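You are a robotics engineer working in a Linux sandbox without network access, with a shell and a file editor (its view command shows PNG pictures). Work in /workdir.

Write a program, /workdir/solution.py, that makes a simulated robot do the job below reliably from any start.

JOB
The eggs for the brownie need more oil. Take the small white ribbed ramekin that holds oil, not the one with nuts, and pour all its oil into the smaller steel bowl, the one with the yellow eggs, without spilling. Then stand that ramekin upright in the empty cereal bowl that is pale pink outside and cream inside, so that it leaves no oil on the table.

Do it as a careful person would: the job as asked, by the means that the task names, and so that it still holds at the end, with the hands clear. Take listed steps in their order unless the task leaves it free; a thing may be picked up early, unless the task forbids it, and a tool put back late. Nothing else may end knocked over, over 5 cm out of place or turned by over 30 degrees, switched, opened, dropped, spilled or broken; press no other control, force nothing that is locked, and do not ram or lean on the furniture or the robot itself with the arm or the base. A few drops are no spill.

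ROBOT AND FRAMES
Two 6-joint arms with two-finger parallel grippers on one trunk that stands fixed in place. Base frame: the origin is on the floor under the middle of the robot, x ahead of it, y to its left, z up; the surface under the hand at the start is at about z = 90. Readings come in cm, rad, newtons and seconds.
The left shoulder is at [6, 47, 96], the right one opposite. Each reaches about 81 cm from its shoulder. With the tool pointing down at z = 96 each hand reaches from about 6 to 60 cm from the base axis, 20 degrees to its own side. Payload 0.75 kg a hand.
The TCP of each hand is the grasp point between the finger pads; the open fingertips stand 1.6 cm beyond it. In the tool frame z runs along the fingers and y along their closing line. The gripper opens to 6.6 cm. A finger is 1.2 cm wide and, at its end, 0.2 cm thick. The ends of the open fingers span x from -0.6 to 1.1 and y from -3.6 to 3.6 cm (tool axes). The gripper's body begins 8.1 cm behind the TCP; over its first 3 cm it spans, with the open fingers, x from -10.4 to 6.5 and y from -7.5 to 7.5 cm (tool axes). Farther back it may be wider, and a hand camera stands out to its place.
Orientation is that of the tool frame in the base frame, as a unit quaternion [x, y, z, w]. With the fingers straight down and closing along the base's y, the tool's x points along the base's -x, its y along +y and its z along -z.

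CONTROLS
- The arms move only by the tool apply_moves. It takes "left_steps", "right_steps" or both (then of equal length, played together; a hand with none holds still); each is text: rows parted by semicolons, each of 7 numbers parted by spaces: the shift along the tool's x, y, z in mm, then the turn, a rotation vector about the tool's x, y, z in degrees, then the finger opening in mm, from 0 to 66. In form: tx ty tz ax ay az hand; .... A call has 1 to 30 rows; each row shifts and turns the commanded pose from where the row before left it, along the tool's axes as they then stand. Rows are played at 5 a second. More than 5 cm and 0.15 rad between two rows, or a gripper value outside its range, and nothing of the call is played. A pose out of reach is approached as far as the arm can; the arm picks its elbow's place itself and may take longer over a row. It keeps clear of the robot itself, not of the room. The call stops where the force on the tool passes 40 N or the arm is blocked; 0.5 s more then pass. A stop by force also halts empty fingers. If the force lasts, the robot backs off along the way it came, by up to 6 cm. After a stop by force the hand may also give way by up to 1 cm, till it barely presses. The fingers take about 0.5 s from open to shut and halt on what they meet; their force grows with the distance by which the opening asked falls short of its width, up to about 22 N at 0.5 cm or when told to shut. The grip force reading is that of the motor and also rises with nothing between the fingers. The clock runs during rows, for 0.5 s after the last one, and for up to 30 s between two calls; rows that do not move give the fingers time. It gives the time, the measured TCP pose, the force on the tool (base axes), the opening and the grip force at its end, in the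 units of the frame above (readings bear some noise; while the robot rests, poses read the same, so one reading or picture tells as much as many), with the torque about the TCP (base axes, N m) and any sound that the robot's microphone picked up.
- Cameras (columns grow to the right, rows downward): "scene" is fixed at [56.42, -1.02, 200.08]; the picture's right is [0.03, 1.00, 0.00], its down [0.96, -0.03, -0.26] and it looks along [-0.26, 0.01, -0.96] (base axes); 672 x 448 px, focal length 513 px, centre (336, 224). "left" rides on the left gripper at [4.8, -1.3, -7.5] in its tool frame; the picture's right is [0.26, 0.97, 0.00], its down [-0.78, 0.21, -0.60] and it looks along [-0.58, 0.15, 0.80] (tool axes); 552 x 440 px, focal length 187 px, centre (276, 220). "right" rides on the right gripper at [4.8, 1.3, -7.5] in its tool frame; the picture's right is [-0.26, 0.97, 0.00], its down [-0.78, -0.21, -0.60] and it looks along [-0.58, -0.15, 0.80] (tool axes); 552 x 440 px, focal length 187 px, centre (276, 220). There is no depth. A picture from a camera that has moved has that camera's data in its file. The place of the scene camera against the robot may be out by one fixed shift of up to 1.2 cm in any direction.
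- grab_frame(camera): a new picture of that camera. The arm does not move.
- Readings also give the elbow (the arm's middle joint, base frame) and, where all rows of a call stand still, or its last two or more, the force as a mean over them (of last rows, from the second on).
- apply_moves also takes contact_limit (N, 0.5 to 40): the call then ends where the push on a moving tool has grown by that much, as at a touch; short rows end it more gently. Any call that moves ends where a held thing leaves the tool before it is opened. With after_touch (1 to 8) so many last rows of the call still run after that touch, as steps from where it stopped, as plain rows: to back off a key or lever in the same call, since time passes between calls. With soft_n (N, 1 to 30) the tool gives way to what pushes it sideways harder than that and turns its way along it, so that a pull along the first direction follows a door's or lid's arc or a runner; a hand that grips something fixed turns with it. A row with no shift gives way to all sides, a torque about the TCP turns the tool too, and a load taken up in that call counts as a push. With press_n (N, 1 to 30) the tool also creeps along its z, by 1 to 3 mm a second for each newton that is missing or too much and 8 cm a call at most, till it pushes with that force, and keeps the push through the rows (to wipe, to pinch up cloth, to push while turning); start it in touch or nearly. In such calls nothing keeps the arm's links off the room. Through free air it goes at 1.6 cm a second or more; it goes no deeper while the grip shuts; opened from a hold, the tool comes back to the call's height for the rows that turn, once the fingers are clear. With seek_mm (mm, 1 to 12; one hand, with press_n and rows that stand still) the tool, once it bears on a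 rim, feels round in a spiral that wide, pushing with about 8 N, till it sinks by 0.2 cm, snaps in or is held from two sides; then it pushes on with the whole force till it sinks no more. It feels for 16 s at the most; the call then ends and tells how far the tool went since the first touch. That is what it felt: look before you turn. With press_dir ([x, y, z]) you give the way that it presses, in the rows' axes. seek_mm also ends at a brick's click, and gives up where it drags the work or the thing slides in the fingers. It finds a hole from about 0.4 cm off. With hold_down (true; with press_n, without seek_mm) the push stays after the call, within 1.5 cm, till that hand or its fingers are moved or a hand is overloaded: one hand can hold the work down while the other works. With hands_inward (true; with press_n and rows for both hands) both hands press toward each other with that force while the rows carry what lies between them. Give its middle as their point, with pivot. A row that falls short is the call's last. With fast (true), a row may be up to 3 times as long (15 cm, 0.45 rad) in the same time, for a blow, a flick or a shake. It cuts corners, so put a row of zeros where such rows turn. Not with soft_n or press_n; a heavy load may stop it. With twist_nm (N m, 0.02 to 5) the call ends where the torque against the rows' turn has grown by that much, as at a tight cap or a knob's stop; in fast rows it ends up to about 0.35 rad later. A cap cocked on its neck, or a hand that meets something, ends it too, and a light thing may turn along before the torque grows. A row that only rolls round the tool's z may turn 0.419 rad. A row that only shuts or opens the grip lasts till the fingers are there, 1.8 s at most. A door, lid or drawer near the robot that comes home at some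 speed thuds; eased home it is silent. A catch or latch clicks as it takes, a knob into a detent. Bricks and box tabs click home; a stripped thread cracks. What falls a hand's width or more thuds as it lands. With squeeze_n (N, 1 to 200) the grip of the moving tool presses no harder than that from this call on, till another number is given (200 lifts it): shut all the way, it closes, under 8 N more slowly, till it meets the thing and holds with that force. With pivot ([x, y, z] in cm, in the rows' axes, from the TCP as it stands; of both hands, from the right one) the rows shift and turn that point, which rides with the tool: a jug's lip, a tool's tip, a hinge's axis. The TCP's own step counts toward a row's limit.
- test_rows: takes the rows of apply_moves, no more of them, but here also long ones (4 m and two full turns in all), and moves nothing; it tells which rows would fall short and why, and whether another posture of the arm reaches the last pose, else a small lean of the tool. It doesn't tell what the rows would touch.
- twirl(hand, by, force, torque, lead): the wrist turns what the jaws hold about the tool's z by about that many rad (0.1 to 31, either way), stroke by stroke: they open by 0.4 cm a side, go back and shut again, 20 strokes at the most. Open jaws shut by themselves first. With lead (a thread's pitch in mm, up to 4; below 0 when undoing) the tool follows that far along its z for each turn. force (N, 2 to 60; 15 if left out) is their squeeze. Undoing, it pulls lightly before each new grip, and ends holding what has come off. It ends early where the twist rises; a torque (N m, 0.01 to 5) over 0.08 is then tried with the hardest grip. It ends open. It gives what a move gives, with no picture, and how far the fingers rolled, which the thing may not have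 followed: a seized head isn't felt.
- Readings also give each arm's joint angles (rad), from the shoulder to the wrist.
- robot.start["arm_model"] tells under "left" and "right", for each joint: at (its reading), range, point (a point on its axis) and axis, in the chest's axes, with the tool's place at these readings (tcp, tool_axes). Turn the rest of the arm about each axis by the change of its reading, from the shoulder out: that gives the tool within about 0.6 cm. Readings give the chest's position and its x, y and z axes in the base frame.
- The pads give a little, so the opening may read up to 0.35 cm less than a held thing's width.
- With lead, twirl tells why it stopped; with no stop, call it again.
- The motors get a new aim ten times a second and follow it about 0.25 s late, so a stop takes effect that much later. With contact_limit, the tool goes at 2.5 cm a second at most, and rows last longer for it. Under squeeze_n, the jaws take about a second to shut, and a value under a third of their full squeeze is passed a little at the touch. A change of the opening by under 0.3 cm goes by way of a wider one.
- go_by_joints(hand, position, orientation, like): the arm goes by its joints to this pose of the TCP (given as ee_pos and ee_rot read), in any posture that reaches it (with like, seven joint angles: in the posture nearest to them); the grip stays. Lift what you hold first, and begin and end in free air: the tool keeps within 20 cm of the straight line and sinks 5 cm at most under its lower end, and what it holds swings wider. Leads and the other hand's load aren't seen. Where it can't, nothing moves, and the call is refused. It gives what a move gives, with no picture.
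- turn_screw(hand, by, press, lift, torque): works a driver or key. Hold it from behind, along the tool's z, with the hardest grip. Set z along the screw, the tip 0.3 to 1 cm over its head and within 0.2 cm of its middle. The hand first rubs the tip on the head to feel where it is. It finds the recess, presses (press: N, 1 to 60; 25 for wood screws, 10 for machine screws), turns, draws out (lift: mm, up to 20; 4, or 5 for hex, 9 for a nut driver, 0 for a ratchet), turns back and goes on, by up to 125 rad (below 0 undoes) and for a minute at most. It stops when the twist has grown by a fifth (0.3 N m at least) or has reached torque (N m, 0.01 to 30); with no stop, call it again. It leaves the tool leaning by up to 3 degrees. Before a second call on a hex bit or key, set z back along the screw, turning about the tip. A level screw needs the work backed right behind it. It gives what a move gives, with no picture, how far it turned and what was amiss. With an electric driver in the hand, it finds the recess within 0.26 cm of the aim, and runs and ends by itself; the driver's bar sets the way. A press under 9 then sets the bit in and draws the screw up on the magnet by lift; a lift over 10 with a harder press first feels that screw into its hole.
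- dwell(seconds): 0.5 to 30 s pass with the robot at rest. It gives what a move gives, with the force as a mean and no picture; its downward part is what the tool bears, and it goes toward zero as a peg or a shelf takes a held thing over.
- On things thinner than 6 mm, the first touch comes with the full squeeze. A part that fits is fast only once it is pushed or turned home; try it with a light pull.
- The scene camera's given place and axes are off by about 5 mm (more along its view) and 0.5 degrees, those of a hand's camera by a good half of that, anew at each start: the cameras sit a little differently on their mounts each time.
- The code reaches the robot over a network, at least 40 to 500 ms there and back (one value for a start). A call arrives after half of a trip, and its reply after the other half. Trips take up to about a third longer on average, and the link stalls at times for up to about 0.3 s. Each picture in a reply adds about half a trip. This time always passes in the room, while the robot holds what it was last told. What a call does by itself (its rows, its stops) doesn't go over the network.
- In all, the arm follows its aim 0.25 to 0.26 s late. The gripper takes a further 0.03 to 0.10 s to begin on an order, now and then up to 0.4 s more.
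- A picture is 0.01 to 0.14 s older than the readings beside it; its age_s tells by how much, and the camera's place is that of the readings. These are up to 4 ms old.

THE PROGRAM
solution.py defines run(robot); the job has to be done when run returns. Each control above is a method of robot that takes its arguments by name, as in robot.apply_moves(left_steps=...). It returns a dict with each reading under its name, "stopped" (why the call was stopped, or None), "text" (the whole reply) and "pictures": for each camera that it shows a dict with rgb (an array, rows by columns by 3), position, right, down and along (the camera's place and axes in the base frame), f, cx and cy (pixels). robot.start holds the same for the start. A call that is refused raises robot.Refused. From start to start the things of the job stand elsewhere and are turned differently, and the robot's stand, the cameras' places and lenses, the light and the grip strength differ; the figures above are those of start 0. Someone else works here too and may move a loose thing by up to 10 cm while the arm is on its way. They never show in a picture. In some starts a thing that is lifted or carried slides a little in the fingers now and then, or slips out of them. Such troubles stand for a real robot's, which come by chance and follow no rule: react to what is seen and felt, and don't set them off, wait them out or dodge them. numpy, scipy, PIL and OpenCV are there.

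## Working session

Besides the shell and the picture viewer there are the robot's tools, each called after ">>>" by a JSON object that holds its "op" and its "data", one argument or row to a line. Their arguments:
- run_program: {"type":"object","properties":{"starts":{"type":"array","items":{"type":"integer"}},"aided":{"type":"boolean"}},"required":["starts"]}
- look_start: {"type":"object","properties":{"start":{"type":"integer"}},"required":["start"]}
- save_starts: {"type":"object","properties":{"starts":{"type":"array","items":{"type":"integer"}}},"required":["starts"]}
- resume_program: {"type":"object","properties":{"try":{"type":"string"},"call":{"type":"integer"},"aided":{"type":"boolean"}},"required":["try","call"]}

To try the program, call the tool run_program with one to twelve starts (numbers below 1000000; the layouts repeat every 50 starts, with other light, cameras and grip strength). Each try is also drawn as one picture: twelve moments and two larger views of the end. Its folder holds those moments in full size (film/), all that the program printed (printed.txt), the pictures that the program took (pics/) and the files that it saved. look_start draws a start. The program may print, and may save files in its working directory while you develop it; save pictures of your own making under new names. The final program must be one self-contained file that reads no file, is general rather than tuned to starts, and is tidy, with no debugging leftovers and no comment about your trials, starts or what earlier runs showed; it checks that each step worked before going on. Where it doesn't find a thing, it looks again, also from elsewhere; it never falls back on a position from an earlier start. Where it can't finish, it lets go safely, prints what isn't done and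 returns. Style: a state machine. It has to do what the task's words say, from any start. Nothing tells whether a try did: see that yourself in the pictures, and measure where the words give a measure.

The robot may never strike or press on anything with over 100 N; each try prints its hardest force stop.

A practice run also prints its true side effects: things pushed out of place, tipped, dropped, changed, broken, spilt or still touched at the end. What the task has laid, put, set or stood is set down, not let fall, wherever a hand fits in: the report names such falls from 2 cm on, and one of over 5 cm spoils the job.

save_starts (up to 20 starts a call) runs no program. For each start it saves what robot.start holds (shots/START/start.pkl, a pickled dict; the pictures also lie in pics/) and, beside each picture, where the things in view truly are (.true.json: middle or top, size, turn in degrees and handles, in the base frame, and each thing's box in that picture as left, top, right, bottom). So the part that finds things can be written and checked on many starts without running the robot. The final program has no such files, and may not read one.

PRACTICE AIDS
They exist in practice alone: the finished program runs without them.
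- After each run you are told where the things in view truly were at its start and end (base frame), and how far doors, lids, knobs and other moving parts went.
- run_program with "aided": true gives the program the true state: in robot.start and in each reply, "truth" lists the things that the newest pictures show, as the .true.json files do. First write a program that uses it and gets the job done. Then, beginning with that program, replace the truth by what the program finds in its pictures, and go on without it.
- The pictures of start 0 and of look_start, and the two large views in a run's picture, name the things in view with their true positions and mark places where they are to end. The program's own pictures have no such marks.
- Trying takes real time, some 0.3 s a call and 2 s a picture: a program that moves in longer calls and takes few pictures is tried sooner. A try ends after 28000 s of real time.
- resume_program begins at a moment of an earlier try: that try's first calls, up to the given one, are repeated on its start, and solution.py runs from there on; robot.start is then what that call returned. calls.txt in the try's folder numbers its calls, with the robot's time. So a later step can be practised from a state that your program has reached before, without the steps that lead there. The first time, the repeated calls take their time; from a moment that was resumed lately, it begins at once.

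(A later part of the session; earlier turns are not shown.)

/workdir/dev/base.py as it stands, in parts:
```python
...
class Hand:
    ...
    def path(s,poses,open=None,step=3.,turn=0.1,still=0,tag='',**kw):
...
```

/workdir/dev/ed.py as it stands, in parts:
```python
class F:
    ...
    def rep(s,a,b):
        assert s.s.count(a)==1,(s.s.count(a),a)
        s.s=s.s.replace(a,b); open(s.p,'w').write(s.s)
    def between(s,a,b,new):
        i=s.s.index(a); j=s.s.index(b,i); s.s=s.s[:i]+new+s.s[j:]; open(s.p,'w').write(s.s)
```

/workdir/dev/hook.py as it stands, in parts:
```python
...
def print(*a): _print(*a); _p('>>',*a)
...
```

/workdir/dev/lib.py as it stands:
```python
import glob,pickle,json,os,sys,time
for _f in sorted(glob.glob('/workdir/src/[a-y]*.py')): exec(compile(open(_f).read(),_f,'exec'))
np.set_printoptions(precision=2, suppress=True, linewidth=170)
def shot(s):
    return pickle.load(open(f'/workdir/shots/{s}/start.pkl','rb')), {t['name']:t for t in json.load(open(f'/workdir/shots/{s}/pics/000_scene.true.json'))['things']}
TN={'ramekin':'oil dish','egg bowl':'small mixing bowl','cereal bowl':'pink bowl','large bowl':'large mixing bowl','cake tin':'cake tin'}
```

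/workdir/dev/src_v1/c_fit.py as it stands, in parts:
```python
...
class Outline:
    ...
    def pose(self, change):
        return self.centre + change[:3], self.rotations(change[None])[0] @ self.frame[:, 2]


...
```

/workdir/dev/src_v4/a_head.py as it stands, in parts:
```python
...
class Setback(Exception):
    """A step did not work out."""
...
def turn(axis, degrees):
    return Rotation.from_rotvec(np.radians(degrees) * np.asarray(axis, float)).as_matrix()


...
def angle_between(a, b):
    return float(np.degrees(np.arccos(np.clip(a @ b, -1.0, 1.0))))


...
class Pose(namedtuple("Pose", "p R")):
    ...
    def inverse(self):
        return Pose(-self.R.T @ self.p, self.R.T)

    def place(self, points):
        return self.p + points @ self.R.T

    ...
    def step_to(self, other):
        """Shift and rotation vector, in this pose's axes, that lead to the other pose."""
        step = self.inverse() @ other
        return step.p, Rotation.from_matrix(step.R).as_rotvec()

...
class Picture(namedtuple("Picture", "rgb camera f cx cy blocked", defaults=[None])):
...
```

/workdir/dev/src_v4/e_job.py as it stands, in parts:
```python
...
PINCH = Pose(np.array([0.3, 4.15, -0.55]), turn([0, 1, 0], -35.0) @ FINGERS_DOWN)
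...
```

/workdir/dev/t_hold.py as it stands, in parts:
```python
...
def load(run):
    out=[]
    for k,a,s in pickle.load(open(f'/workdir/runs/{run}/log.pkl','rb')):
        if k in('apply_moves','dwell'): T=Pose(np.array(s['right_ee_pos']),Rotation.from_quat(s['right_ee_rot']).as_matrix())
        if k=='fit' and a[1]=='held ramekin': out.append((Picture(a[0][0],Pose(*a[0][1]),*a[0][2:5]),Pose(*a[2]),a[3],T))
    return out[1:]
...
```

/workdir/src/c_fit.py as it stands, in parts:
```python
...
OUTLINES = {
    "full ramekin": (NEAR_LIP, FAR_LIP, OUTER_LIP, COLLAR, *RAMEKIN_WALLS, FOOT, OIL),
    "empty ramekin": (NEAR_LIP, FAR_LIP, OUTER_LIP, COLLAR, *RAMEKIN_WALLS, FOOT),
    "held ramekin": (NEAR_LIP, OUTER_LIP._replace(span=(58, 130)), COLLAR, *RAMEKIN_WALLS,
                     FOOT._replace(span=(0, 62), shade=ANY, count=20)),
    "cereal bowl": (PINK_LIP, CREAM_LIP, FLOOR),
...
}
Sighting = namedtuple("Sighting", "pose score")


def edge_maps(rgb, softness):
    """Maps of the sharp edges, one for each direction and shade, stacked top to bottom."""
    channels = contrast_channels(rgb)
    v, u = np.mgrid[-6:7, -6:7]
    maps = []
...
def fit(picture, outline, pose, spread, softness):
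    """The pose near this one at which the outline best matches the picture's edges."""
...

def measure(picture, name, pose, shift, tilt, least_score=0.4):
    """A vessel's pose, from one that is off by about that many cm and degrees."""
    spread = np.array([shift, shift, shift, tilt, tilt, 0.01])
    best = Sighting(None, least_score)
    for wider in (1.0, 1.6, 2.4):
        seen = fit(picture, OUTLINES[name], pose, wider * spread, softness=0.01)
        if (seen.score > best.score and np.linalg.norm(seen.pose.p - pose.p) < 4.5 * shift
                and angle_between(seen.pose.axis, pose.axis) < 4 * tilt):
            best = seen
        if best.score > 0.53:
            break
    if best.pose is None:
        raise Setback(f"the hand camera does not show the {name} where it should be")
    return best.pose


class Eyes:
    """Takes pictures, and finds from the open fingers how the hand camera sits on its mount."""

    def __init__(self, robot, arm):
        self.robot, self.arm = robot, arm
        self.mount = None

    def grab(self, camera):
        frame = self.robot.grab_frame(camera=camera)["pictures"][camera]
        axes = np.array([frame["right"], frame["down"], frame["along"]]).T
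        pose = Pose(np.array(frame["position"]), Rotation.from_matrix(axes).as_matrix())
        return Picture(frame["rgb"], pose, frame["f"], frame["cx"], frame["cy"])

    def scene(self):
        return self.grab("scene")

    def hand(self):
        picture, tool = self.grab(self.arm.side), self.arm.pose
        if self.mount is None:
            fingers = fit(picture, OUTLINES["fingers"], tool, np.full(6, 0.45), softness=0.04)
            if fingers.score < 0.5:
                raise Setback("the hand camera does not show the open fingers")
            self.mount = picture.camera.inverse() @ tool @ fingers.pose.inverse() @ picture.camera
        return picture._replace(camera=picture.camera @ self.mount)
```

```bash
cd /workdir && cat src/d_arm.py src/b_find.py dev/hook.py; cat sm.sh tr.sh
```

```text
# ---------------------------------------------------------------- moving an arm

class Arm:
    """Follows tool paths, leading each soft joint by as much as friction holds it back."""

    SHOULDER, ELBOW, WRIST = 1, 2, 4
    BENT_ELBOW = 0.95
    # The lead (rad) that each joint needs to turn backward and forward, and what a load adds.
    LEADS = np.array([[-0.003, -0.034, -0.009, -0.005, -0.011, -0.004],
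                      [0.003, 0.0, 0.009, 0.005, 0.0, 0.004]])
    LOAD = np.array([[0.0, -0.016, -0.006, 0.0, -0.003, 0.0],
                     [0.0, -0.004, -0.002, 0.0, -0.003, 0.0]])

    def __init__(self, robot, side):
        self.robot, self.side = robot, side
        model = robot.start["arm_model"][side]
        chest = np.array(robot.start["chest position"])
        self.used = [i for i, axis in enumerate(model["axis"]) if any(axis)]
        self.zero = np.array(model["at"])[self.used]
        self.pivots = np.array(model["point"])[self.used] + chest
        self.axes = unit(np.array(model["axis"])[self.used])
        self.tool = Pose(np.array(model["tcp"]) + chest,
                         Rotation.from_matrix(np.array(model["tool_axes"]).T).as_matrix())
        self.shoulder, elbow, wrist = self.pivots[[self.SHOULDER, self.ELBOW, self.WRIST]]
        self.hand_length = np.linalg.norm(self.tool.p - wrist)
        self.span = np.linalg.norm(elbow - self.shoulder) + np.linalg.norm(wrist - elbow)
        self.leads, self.loaded = self.LEADS.copy(), False
        self.read(robot.start)
        self.command = self.pose
        self.opening = min(self.width, 6.6)

    def read(self, reply):
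        self.pose = Pose(np.array(reply[f"{self.side}_ee_pos"]),
                         Rotation.from_quat(reply[f"{self.side}_ee_rot"]).as_matrix())
        self.joints = np.array(reply[f"{self.side}_joint angles"])[self.used]
        self.width = reply[f"{self.side}_gripper_width"]

    def forward(self, joints):
        """The tool's pose and its Jacobian, with turns weighted by the hand's length."""
        link, axes, pivots = Pose(np.zeros(3), np.eye(3)), [], []
        turns = Rotation.from_rotvec(self.axes * (joints - self.zero)[:, None]).as_matrix()
        for R, axis, pivot in zip(turns, self.axes, self.pivots):
            axes.append(link.R @ axis)
            pivots.append(link.p + link.R @ pivot)
            link = link @ Pose(pivot - R @ pivot, R)
        tool, axes = link @ self.tool, np.array(axes)
        return tool, np.hstack([np.cross(axes, tool.p - pivots), self.hand_length * axes]).T

    def solve(self, pose, joints):
        for _ in range(40):
            tool, jacobian = self.forward(joints)
            error = np.r_[pose.p - tool.p, self.hand_length * tool.R @ tool.step_to(pose)[1]]
            if np.linalg.norm(error) < 0.002:
                break
            step = np.linalg.solve(jacobian.T @ jacobian + 0.3 * np.eye(6), jacobian.T @ error)
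            joints = joints + step * min(1.0, 0.2 / np.abs(step).max())
        if np.linalg.norm(error) > 0.1:
            raise Setback("a pose is out of reach")
        return joints

    def wrist_offset(self, pose):
        return pose.p - self.hand_length * pose.axis - self.shoulder

    def stretch(self, pose):
        return np.linalg.norm(self.wrist_offset(pose))

    def at_stretch(self, pose, stretch):
        """The pose slid level toward or from the shoulder till the wrist is that far from it."""
        offset = self.wrist_offset(pose)
        level = offset * [1, 1, 0]
        return pose.shifted(unit(level) * np.sqrt(stretch ** 2 - offset[2] ** 2) - level)

    def raised(self, pose, z):
        """The pose lifted to at least that height, and drawn in where that would strain the arm."""
        high = pose.shifted(max(z - pose.p[2], 0.0) * UP)
        limit = max(self.stretch(pose), self.span - 4.0)
        return self.at_stretch(high, min(self.stretch(high), limit))

    def bearing(self, point):
        return azimuth(point - self.shoulder)

    def play(self, aims):
        """Send one row for each aim of the tool."""
        rows, command = [], self.command
        for aim in aims:
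            shift, spin = command.step_to(aim)
            share = 1.0 / max(1.0, np.linalg.norm(shift) / 4.9, np.linalg.norm(spin) / 0.147)
            row = (*10 * share * shift, *np.degrees(share * spin), 10 * self.opening)
            rows.append(" ".join(f"{value:.3f}" for value in row))
            command = command.toward(aim, share)
        reply = self.robot.apply_moves(**{f"{self.side}_steps": "; ".join(rows)})
        self.command = command
        self.read(reply)
        if reply["stopped"] or "out of reach" in reply["text"]:
            self.command = self.pose
            raise Setback(reply["stopped"] or "a move fell short")

    def move(self, *poses, speed=12.0, spin=30.0, learn=True):
        """Pass through the poses at up to that many cm and degrees a second, easing in and out."""
        path, times, last = [self.joints], [0.0], self.pose
        for pose in poses:
            length, angle = (np.linalg.norm(part) for part in last.step_to(pose))
            count = int(max(length / 1.5, angle / 0.08)) + 1
            for i in range(1, count + 1):
                path.append(self.solve(last.toward(pose, i / count), path[-1]))
                times.append(times[-1] + max(length / speed, np.degrees(angle) / spin, 1e-3) / count)
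            last = pose
        path = np.array(path)
        bounds = np.linspace(0, times[-1], int(times[-1] / 4.8) + 2)
        for begin, end in zip(bounds, bounds[1:]):
            count = int(np.ceil(5 * (end - begin))) + 3
            pace = np.minimum(np.minimum(np.arange(1, count + 1), np.arange(count, 0, -1)), 4)
            moments = begin + (end - begin) * np.r_[0, np.cumsum(pace)] / pace.sum()
            piece = np.array([np.interp(moments, times, joint) for joint in path.T]).T
            self.track(piece, learn and end == bounds[-1])

    def track(self, path, learn):
        """Follow a path of joint angles, and learn the leads from where the joints come to rest."""
        steps = np.diff(path, axis=0)
        ways = np.sign(steps) * (np.abs(steps) > 0.03 * np.abs(steps).max(axis=1, keepdims=True))
        leads = self.leads + self.loaded * self.LOAD
        aims = path[1:] + leads.mean(axis=0) + ways * np.diff(leads, axis=0) / 2
        self.play([self.forward(joints)[0] for joints in (*aims, aims[-1])])
        for row, way in enumerate((-1, 1) if learn else ()):
            excess = np.clip(aims[-1] - self.joints - leads[row], -0.02, 0.02)
            turned = np.all(ways[-3:] == way, axis=0) & (way * (self.joints - path[0]) > 0.006)
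            self.leads[row] += 0.7 * excess * (turned | (way * excess > 0))

    def miss(self, pose):
        return np.linalg.norm(self.pose.p - pose.p)

    def settle(self, pose, tolerance):
        """Go to the pose, and make up for what the readings show to be left."""
        for _ in range(3):
            self.move(pose, speed=4.0)
            if self.miss(pose) < tolerance:
                return

    def bend(self):
        """Leave a stretched posture upward, shoulder first and elbow second.

        With the arm nearly straight, the friction of both at once would read as a collision.
        """
        missing = self.BENT_ELBOW - self.joints[self.ELBOW]
        if missing < 0.04:
            return
        R = self.pose.R
        for joint, by in ((self.SHOULDER, -0.55 * missing), (self.ELBOW, missing)):
            swept = (self.forward(self.joints + np.eye(6)[joint] * by * share)[0]
                     for share in np.linspace(0.08, 1, 12))
            self.move(*(Pose(s.p + self.hand_length * (R[:, 2] - s.R[:, 2]), R) for s in swept), speed=8.0)

    def grip(self, opening, steps=1):
        for self.opening in np.linspace(self.opening, opening, steps + 1)[1:]:
            self.play([self.command] * 2)

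    def park(self):
        """Go to this arm's own side, high over the table and out of the scene camera's way."""
        home = Pose(self.shoulder + [24.0, 0.0, 22.0], FINGERS_DOWN)
        if self.miss(home) > 6.0:
            self.move(home, speed=15.0, learn=False)


# ---------------------------------------------------------------- finding vessels from above

# A vessel: its height and radius, the radii of the edges at its rim, how clearly these must
# show, and the kind of colour that must fill some share of its mouth.
Vessel = namedtuple("Vessel", "height radius edges clarity colour share")
VESSELS = {
    "full ramekin": Vessel(4.6, 4.5, (3.85, 4.45), 0.62, "olive", 0.3),
    "empty ramekin": Vessel(4.6, 4.5, (3.85, 4.45), 0.62, "pale", 0.8),
    "egg bowl": Vessel(9.6, 11.0, (9.9, 10.9), 0.5, "yellow", 0.12),
    "cereal bowl": Vessel(6.1, 6.75, (6.7,), 0.4, "cream", 0.6),
    "large bowl": Vessel(11.9, 14.0, (13.0, 14.0), 0.3, "brown", 0.4),
    "cake tin": Vessel(7.5, 10.5, (10.0, 10.4), 0.52, "dark", 0.8),
}


def contrast_channels(rgb):
    """Brightness, redness and yellowness, on a scale that the exposure does not change."""
    rgb = np.log(rgb.astype(np.float32) + 25.0)
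    grey = rgb.mean(axis=2)
    return np.dstack([grey, 1.2 * (rgb[..., 0] - rgb[..., 1]), 1.5 * (grey - rgb[..., 2])])


def edge_field(rgb):
    """The edge direction at each pixel as a doubled angle; faint and strong edges count alike."""
    smooth = cv2.GaussianBlur(contrast_channels(rgb), (0, 0), 0.8) / 32.0
    du, dv = cv2.Scharr(smooth, -1, 1, 0), cv2.Scharr(smooth, -1, 0, 1)
    uu, vv, uv = (product.sum(axis=2) for product in (du * du, dv * dv, du * dv))
    return np.array([uu - vv, 2 * uv]) / (uu + vv + 0.012 ** 2)


def ring_kernels(radii):
    half = int(max(radii)) + 4
    v, u = np.mgrid[-half:half + 1, -half:half + 1]
    distance, angle = np.hypot(u, v), np.arctan2(v, u)
    ring = sum(np.exp(-0.5 * ((distance - radius) / 0.6) ** 2) for radius in radii)
    return np.array([np.cos(2 * angle), np.sin(2 * angle)]) * ring / ring.sum()


def rim_candidates(picture, vessel, count=6, cell=0.2):
    """The places where the picture best shows a level circle like this vessel's rim."""
    x, y = np.mgrid[10.0:90.0:cell, -65.0:65.0:cell]
    grid = np.dstack([x, y, np.full_like(x, TABLE_Z + vessel.height)])
    pixels = picture.project(grid)
    field = edge_field(sample(picture.rgb, *pixels, cv2.BORDER_REPLICATE))
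    field *= sample(np.ones(picture.rgb.shape[:2], np.float32), *pixels)
    clarity = sum(cv2.filter2D(part, -1, kernel, borderType=cv2.BORDER_CONSTANT)
                  for part, kernel in zip(field, ring_kernels(np.array(vessel.edges) / cell)))
    for _ in range(count):
        row, column = np.unravel_index(np.argmax(clarity), clarity.shape)
        yield grid[row, column], float(clarity[row, column])
        cv2.circle(clarity, (int(column), int(row)), int(0.7 * vessel.radius / cell), -1.0, -1)


def table_colour(picture):
    """The colour of the bare white table, which tells the camera's brightness and cast."""
    x, y = np.mgrid[32.0:75.0, -50.0:50.0]
    pixels = picture.project(np.dstack([x, y, np.full_like(x, TABLE_Z)]))
    colours = sample(picture.rgb, *pixels).reshape(-1, 3).astype(float)
    colours = colours[colours.min(axis=1) > 0.75 * colours.max(axis=1)]
    if len(colours) < 20:
        return np.full(3, 190.0)
    light = colours.sum(axis=1)
    return np.median(colours[light >= 0.8 * np.percentile(light, 90)], axis=0)


def mouth_colours(picture, pose, radius):
    """The share of a vessel's mouth that shows each kind of colour."""
    r, a = np.meshgrid(0.8 * radius * np.sqrt(np.linspace(0.02, 1, 14)), np.linspace(0, 6.13, 40))
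    pixels = picture.project(pose.place(np.dstack([r * np.cos(a), r * np.sin(a), 0 * r])))
    colours = sample(picture.rgb, *pixels).reshape(-1, 3) / table_colour(picture)
    red, green, blue = colours[colours.sum(axis=1) > 0].T
    kinds = {
        "olive": (blue < 0.86 * green) & (blue > 0.4 * green) & (abs(red - green) < 0.13 * green),
        "yellow": (blue < 0.45 * green) & (red > 0.98 * green) & (red < 1.55 * green),
        "brown": (red > 1.2 * green) & (blue > 0.5 * green),
        "cream": (green > 0.62) & (blue > 0.8 * green) & (blue < 0.99 * red),
        "pale": (green > 0.5) & (blue > 0.88 * green) & (red < 1.12 * green),
        "dark": (green < 0.55) & (blue > 0.88 * green) & (red < 1.12 * green),
    }
    return {kind: mask.sum() / max(len(mask), 1) for kind, mask in kinds.items()}


def find(picture, name, last_seen=None):
    """The middle of the vessel's rim, or None. Where it was last seen, a part of its rim will do."""
    vessel = VESSELS[name]
    for centre, clarity in rim_candidates(picture, vessel):
        if last_seen is not None and flat_distance(centre, last_seen) < 0.7 and clarity > 0.25:
            return centre
        if clarity > vessel.clarity:
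            colours = mouth_colours(picture, standing(centre, 0.0), vessel.radius)
            if colours[vessel.colour] > vessel.share:
                return centre
    return None




# ======== development hook
import pickle as _pk
np.set_printoptions(precision=2, suppress=True, linewidth=200)
_LOG=[]; _OUT=[]; _run=run; _fit=fit; _find=find; _move=Arm.move; _last={}; _mc=mouth_colours
def _p(*a): _OUT.append(' '.join(str(x) for x in a))
def _tr(r): return [(t['name'][:6],t['centre'],t['tilt']) for t in r.get('truth',[]) if t['name'] in ('oil dish','cereal bowl')]
class _Rob:
    def __init__(s,r): s._r=r; s.start=r.start; s.Refused=r.Refused; s.n=0
    def __getattr__(s,k):
        f=getattr(s._r,k)
        def g(**kw):
            r=f(**kw); s.n+=1; _LOG.append((k,kw,r)); _last['n']=s.n
            if 't' in r: _last['r']=r
            if r['stopped'] or 'sound' in r['text'] or 'out of reach' in r['text']: _p('!!',s.n,[l for l in r['text'].split('\n') if not l.startswith(('left_','right_','chest','right joints','left joints'))])
            if k=='grab_frame': _p('  pic',s.n,kw['camera'],_tr(r))
            return r
        return g
def fit(picture,outline,pose,spread,softness):
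    s=_fit(picture,outline,pose,spread,softness); r=_last['r']
    name=[k for k,v in OUTLINES.items() if v is outline][0]
    T=Pose(np.array(r['right_ee_pos']),Rotation.from_quat(r['right_ee_rot']).as_matrix()); P=T@PINCH.inverse()
    _LOG.append(('fit',((picture.rgb,tuple(picture.camera),*picture[2:]),name,tuple(pose),spread),(tuple(s.pose),s.score)))
    _p('    fit',name[:4],s.pose.p,'d',s.pose.p-pose.p,'ax',np.degrees(s.pose.axis[:2]).round(1),'sc %.2f'%s.score,*(('hold',s.pose.inverse().place(T.p),np.degrees(P.R.T@s.pose.axis)[:2].round(1)) if name[0]=='h' else ()))
    return s
def find(picture,name,last=None):
    c=_find(picture,name,last)
    if name not in ('large bowl','cake tin'): _p('    find',name[:4],c if c is None else c[:2])
    return c
def _mv(self,*poses,**k):
    try: return _move(self,*poses,**k)
    finally:
        r=_last.get('r') or self.robot.start
        _p(' mv',_last.get('n'),self.side[0],'t',r['t'],poses[-1].p.round(1),'err',self.pose.p-poses[-1].p,'F',np.round(r[self.side+'_force']),'w',self.width,'el %.2f'%self.joints[2],'lead',(1000*self.leads[:,1:3].T).round().astype(int).ravel())
Arm.move=_mv
def _wrap(n,f):
    def g(self,*a,**k): _p('==',n); return f(self,*a,**k)
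    g.__name__=n; return g
for _n in ('survey','approach','grasp','lift','carry','pour','drain','level','aim','set_down','verify','withdraw','recover','put_back'):
    if hasattr(Job,_n): setattr(Job,_n,_wrap(_n,getattr(Job,_n)))
_grip=Arm.grip
def _g(self,o,*a,**k):
    peek='truth' in self.robot.start and self.loaded
    if peek: self.robot.grab_frame(camera='right')
    _grip(self,o,*a,**k)
    if peek: self.robot.grab_frame(camera='right')
Arm.grip=_g
_print=print
def print(*a): _print(*a); _p('>>',*a)
def run(robot):
    _LOG.append(('start',None,robot.start))
    try: _run(_Rob(robot))
    finally:
        _pk.dump(_LOG,open('log.pkl','wb')); open('trace.txt','w').write('\n'.join(_OUT)+'\n')
#!/bin/bash
for d in /workdir/runs/$1_start*; do r=$(basename $d); echo "--- $r"; /workdir/tr.sh $r | grep '>>\|!!' | cut -c1-150 | uniq -c; /workdir/tr.sh $r | grep 'find' | tr '\n' ';' | sed 's/ find//g'; echo; /workdir/tr.sh $r | grep -o '^ [a-z]* \|sc 0\.[0-9]*' | grep -B1 sc | grep -v '^--' | tr -d '\n' | sed 's/ sc 0//g'; echo; /workdir/tr.sh $r | grep 'held' | sed -n '2p;$p' | sed 's/.*hold/hold/' | tr '\n' ';'; echo;  /workdir/tr.sh $r | sed -n '/== set_down/,$p' | grep 'pic' | tr '\n' ';'; echo; done
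#!/bin/bash
sed "s/('oil di', //; s/('cereal', /| /; s/ fit / /; s/ right / /" /workdir/runs/$1/trace.txt | tr -d '[](),' | tr -s ' ' | cut -c1-190
```

```bash
cd /workdir && cat dev/fitlib.py; ls dev runs; for r in runs/01[1-3]*; do ./tr.sh $(basename $r) | grep 'held' | sed 's/.* sc/sc/' | tr '\n' ';'; echo; echo; done | cut -c1-900
```

```text
from lib import *
def pic(p): return Picture(p['rgb'],Pose(np.array(p['position']),np.array([p['right'],p['down'],p['along']]).T),p['f'],p['cx'],p['cy'])
def draw(p,name,s,size=400,txt=''):
    o=Template(p,OUTLINES['fingers' if name=='f' else name],s.pose); u,v=p.project(s.pose.place(o.points))
    cu,cv=(u.max()+u.min())/2,(v.max()+v.min())/2; h=max(np.ptp(u),np.ptp(v))*0.56; k=size/2/h
    M=np.array([[k,0,size/2-k*cu],[0,k,size/2-k*cv]])
    im=cv2.warpAffine(p.rgb,M,(size,size),flags=cv2.INTER_CUBIC)
    for a,b in zip(u,v): cv2.circle(im,(int(16*(k*a+M[0,2])),int(16*(k*b+M[1,2]))),16,(255,0,0),-1,cv2.LINE_AA,4)
    cv2.putText(im,'%.2f %s'%(s.score,txt),(3,14),0,.5,(255,255,0),1)
    return im
def sheet(ims,n,f='/workdir/dev/g.png'):
    ims=ims+[0*ims[0]]*(-len(ims)%n)
    cv2.imwrite(f,np.vstack([np.hstack(ims[i:i+n]) for i in range(0,len(ims),n)])[:,:,::-1])
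def fits(run):
    out=[]
    for k,a,s in pickle.load(open(f'/workdir/runs/{run}/log.pkl','rb')):
        if k=='grab_frame': T={t['name']:t for t in s.get('truth',[])}
        if k=='fit': out.append(dict(pic=Picture(a[0][0],Pose(*a[0][1]),*a[0][2:]),name=a[1],init=Pose(*a[2]),spread=a[3],s=Sighting(Pose(*s[0]),s[1]),T=T,run=run))
    return out
dev:
an.py
ba.py
ba2.py
base.py
c.png
crop.py
data.py
e1.py
e2.py
e3.py
ed.py
fing.pkl
fing.py
fitlib.py
fits.pkl
g.png
grid.py
gt.pkl
hook.py
joints.py
kin.py
lib.py
m0.png
m1.png
mont.py
ov.py
reach.py
show.py
src_v1
src_v2
src_v3
src_v4
t2.py
t_bowl.py
t_false.py
t_find.py
t_fit.py
t_hold.py
t_one.py
t_pour.py
t_pour2.py
t_prof.py
t_var.py
tab.py

runs:
002_start4
003_start14
004_start14
007_start14
007_start3
007_start4
008_start14
009_start0
009_start14
009_start3
009_start5
010_start14
010_start3
010_start5
011_start0
011_start1
011_start12
011_start18
011_start6
011_start7
012_start12
012_start15
012_start2
012_start7
013_start12
013_start15
013_start19
013_start8
sc 0.60 hold 0.02 4. -0.39 0.6 -1.3;sc 0.69 hold -0.09 4.17 -0.33 -1.9 -3.7;sc 0.67 hold -0.1 4.18 -0.28 -1.6 -3.7;sc 0.63 hold -0.33 4.29 -0.08 0. -4.6;sc 0.69 hold -0.14 4.19 -0.25 -1.2 -2.7;sc 0.71 hold -0.18 4.13 -0.29 -1.6 -1.9;sc 0.68 hold -0.1 4.13 -0.28 -2.8 -3.6;sc 0.63 hold -0.19 4.18 -0.2 -2.5 -3.2;sc 0.63 hold -0.42 4.3 -0.06 -1.2 -4.5;

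sc 0.56 hold 0.07 3.94 -0.45 0.7 0.1;sc 0.61 hold -0.05 4.05 -0.37 -0.5 0.9;sc 0.64 hold -0.05 4.04 -0.35 -0.6 0.8;sc 0.62 hold 0.05 4.06 -0.37 -0.4 0.3;sc 0.67 hold -0.08 4.13 -0.14 0.8 1. ;sc 0.61 hold -0.1 4.16 -0.23 -0.2 1.9;sc 0.64 hold -0.01 4.02 -0.36 -0.8 0.7;sc 0.64 hold -0.28 4.19 -0.06 1.2 -0.7;sc 0.61 hold -0.3 4.23 -0.04 1.2 -0.7;

sc 0.60 hold 0.29 3.95 -0.76 1.7 -1.7;!! 15 't: 32.3' 'stopped in row 9 right hand: the held thing left the tool; the commanded pose is now the measured one';>> lift: stopped in row 9 right hand: the held thing left the tool; the commanded pose is now the measured one;sc 0.63 hold -0.13 4. 0.04 2.8 -0.4;!! 40 't: 84.9' 'stopped in row 9 right hand: the held thing left the tool; the commanded pose is now the measured one';>> lift: stopped in row 9 right hand: the held thing left the tool; the commanded pose is now the measured one;

sc 0.66 hold -0.04 4.01 -0.42 0.5 -1. ;sc 0.72 hold -0.11 4.15 -0.35 -1.6 -2.5;sc 0.70 hold -0.13 4.18 -0.34 -1.4 -2.5;sc 0.65 hold -0.11 4.15 -0.26 -1.3 -2.6;sc 0.64 hold -0.2 4.21 -0.2 -0.5 -2. ;sc 0.65 hold -0.19 4.11 -0.32 -1.6 -0.1;sc 0.64 hold -0.16 4.14 -0.29 -1.6 -1.1;sc 0.65 hold -0.49 4.33 0.01 0.4 -1.9;sc 0.65 hold -0.17 4.11 -0.32 -2.2 -1.1;

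sc 0.50 hold 0.15 4.13 -0.62 0.4 -0.5;sc 0.61 hold 0.14 4.12 -0.6 -0.7 -2.2;sc 0.62 hold -0.21 4.31 -0.33 2.3 -4.2;sc 0.63 hold -0. 4.24 -0.4 1.3 -3.5;sc 0.67 hold 0.11 4.17 -0.5 0.3 -2.1;sc 0.70 hold 0.1 4.13 -0.58 -0.1 -1.5;sc 0.63 hold -0.11 4.29 -0.33 1.6 -3.7;sc 0.57 hold -0.17 4.29 -0.29 0.8 -3.3;sc 0.63 hold -0.13 4.19 -0.34 0.6 -3.2;







sc 0.59 hold 0.23 4.03 -0.71 0.5 0.5;sc 0.67 hold 0.16 4.05 -0.71 -0.5 1. ;sc 0.68 hold 0.16 4.05 -0.73 -0.6 1.4;sc 0.66 hold 0.21 4.04 -0.72 -0.8 1.7;sc 0.64 hold 0.2 4. -0.78 -1.7 3.9;sc 0.62 hold 0.1 4.14 -0.67 -0.9 3.5;sc 0.69 hold 0.11 4.04 -0.68 -1.6 1.5;sc 0.64 hold 0.11 4.08 -0.61 -1.7 1.9;sc 0.63 hold 0.1 4.05 -0.71 -2. 1.7;

sc 0.60 hold 0.19 4.06 -0.71 0.1 -0.8;sc 0.69 hold 0.19 4.08 -0.67 -0.4 -2.5;sc 0.67 hold 0.21 4.09 -0.64 -0.6 -2.5;sc 0.67 hold 0.17 4.12 -0.62 -0.4 -2.8;sc 0.68 hold 0.3 4.12 -0.7 -1.1 -2. ;sc 0.67 hold 0.16 4.22 -0.57 -5.1 -1.5;sc 0.70 hold 0.17 4.12 -0.55 -5.4 -2.9;sc 0.65 hold 0.17 4.16 -0.53 -5.5 -2.7;sc 0.61 hold 0.15 4.15 -0.54 -5.6 -2.8;

sc 0.52 hold 0.28 3.87 -0.87 1.1 -0.9;sc 0.46 hold -0.73 4.21 -1.01 -12.6 1.8;!! 20 't: 37.4' 'stopped in row 7 right hand: the held thing left the tool; the commanded pose is now the measured one';>> lift: stopped in row 7 right hand: the held thing left the tool; the commanded pose is now the measured one;sc 0.55 hold 0.3 3.87 -0.94 1.4 -1.6;sc 0.62 hold 0.24 4.03 -0.93 -0.4 -2.5;sc 0.70 hold 0.27 4.05 -0.92 -0.2 -2.7;sc 0.68 hold 0.24 4.07 -0.88 -2. -3.1;sc 0.69 hold 0.21 4.05 -0.92 -2.1 -2.5;sc 0.68 hold 0.15 4.07 -0.88 -5.8 -1.6;sc 0.67 hold 0.17 4.09 -0.73 -10.7 -3.3;sc 0.69 hold 0.16 4.15 -0.69 -11.1 -2.9;sc 0.71 hold 0.12 4.13 -0.66 -11. -2.9;

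sc 0.63 hold 0.17 3.92 -0.59 0.4 -0.2;sc 0.61 hold 0.14 4.01 -0.62 -0.1 -0.3;sc 0.70 hold 0.09 4.05 -0.65 -1. -0.4;sc 0.70 hold 0.15 4.09 -0.54 -5.3 -0.5;sc 0.67 hold 0.16 4.03 -0.52 -5.3 -0.7;sc 0.69 hold 0.24 4.1 -0.58 -5.8 0.6;sc 0.67 hold 0.18 4.15 -0.62 -8.7 0.7;sc 0.66 hold 0.2 4.09 -0.47 -15.6 -2.9;sc 0.59 hold 0.1 4.16 0.69 -16. -3.4;sc 0.54 hold 0.03 4.14 0.79 -15.7 -2.9;

sc 0.55 hold 0.24 3.91 -0.85 1.5 -1.4;sc 0.62 hold 0.16 4.05 -0.86 0. -1.4;sc 0.63 hold 0.2 4.03 -0.87 -0.1 -1.2;sc 0.67 hold 0.31 3.97 -0.92 -5.9 -1.1;sc 0.64 hold 0.12 4.17 -0.63 -9.1 -1.8;sc 0.66 hold 0.09 4.17 -0.64 -11.4 -1.1;sc 0.61 hold 0.09 4.11 -0.65 -12.5 -2.4;sc 0.60 hold 0.13 4.21 -0.17 -16.9 -2.3;sc 0.56 hold 0.12 4.17 -0.16 -17.2 -2.4;

sc 0.49 hold 0.42 3.74 -1.19 -0.3 -1.5;sc 0.62 hold 0.3 4.05 -0.98 -0.8 -2. ;sc 0.66 hold 0.27 4.07 -0.98 -0.5 -2.2;sc 0.58 hold 0.29 4.09 -0.99 -0.8 -2.3;sc 0.66 hold 0.27 4.07 -0.98 -0.5 -1.8;sc 0.67 hold 0.27 4.02 -1.07 -0.7 -1.7;sc 0.61 hold 0.28 4.05 -1.02 -1.1 -2. ;sc 0.68 hold 0.27 4.08 -0.97 -1.3 -2. ;sc 0.67 hold 0.24 4.1 -0.9 -1. -1.9;
```

```bash
cd /workdir && cat dev/lib.py | head -20 && python3 - <<'E'
import sys; sys.path.insert(0,'dev')
from ed import F
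f=F('src/c_fit.py')
f.between('def measure(', 'class Eyes', '''def measure(picture, name, pose, spread, least_score=0.4):
    """A vessel's pose, from a guess that is off by about that spread."""
    best = Sighting(None, least_score)
    for wider in (1.0, 1.5, 2.2):
        seen = fit(picture, OUTLINES[name], pose, wider * spread, softness=0.01)
        shift, spin = pose.step_to(seen.pose)
        change = np.r_[shift, np.degrees(spin[:2]), 0.0]
        if seen.score > best.score and np.all(np.abs(change) < 4 * spread):
            best = seen
        if best.score > 0.55:
            break
    if best.pose is None:
        raise Setback(f"the hand camera does not show the {name} where it should be")
    return best.pose


''')
f.rep('''Sighting = namedtuple("Sighting", "pose score")
''','''Sighting = namedtuple("Sighting", "pose score")
# How far off a guess tends to be: cm along, then degrees about, the x, y and z of the thing.
ROUGH = np.array([1.2, 1.2, 1.2, 3.5, 3.5, 0.01])
CLOSE = np.array([0.55, 0.55, 0.55, 4.0, 4.0, 0.01])
IN_FINGERS = np.array([0.3, 0.25, 0.7, 3.0, 7.0, 0.01])
ON_MOUNT = np.full(6, 0.45)
''')
f.rep('np.full(6, 0.45), softness=0.04','ON_MOUNT, softness=0.04')
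E
cat dev/ed.py; grep -n "class Eyes" -B6 -A2 src/c_fit.py
```

```text
import glob,pickle,json,os,sys,time
for _f in sorted(glob.glob('/workdir/src/[a-y]*.py')): exec(compile(open(_f).read(),_f,'exec'))
np.set_printoptions(precision=2, suppress=True, linewidth=170)
def shot(s):
    return pickle.load(open(f'/workdir/shots/{s}/start.pkl','rb')), {t['name']:t for t in json.load(open(f'/workdir/shots/{s}/pics/000_scene.true.json'))['things']}
TN={'ramekin':'oil dish','egg bowl':'small mixing bowl','cereal bowl':'pink bowl','large bowl':'large mixing bowl','cake tin':'cake tin'}
class F:
    def __init__(s,p): s.p='/workdir/'+p; s.s=open(s.p).read()
    def rep(s,a,b):
        assert s.s.count(a)==1,(s.s.count(a),a)
        s.s=s.s.replace(a,b); open(s.p,'w').write(s.s)
    def between(s,a,b,new):
        i=s.s.index(a); j=s.s.index(b,i); s.s=s.s[:i]+new+s.s[j:]; open(s.p,'w').write(s.s)
150-            break
151-    if best.pose is None:
152-        raise Setback(f"the hand camera does not show the {name} where it should be")
153-    return best.pose
154-
155-
156:class Eyes:
157-    """Takes pictures, and finds from the open fingers how the hand camera sits on its mount."""
158-
```

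```bash
cd /workdir/dev && cat > t_hold2.py <<'E'
from fitlib import *
import sys
bad=0;n=0;t0=time.time()
for run in ['013_start12','013_start15','013_start19','012_start7','011_start0']:
    log=pickle.load(open(f'/workdir/runs/{run}/log.pkl','rb'))
    tool=None
    for k,a,s in log:
        if k in('apply_moves','dwell'): tool=Pose(np.array(s['right_ee_pos']),Rotation.from_quat(s['right_ee_rot']).as_matrix())
        if k=='fit' and a[1]=='held ramekin' and s[1]>0.535:
            p=Picture(a[0][0],Pose(*a[0][1]),*a[0][2:]); ref=Pose(*s[0])
            for lab,init in (('nom',tool@PINCH.inverse()),('off',ref@Pose(np.array([0,0,1.2]),turn([0,1,0],10)))):
                try: got=measure(p,'held ramekin',init,IN_FINGERS)
                except Setback: got=None
                n+=1
                d=None if got is None else (np.linalg.norm(got.p-ref.p),angle_between(got.axis,ref.axis))
                if d is None or d[0]>0.35 or d[1]>3: bad+=1; print(run,lab,'%.2f'%s[1],d,ref.inverse().place(tool.p))
print(n,bad,(time.time()-t0)/n)
E
python3 t_hold2.py
```

```text
011_start0 nom 0.63 (np.float64(0.43145753419270455), 2.136400482871214) [-0.33  4.29 -0.08]
011_start0 off 0.63 (np.float64(0.4316901598627677), 2.133022865562419) [-0.33  4.29 -0.08]
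011_start0 nom 0.63 (np.float64(0.679675028356689), 3.515536360429748) [-0.42  4.3  -0.06]
92 3 1.4427298514739326
```

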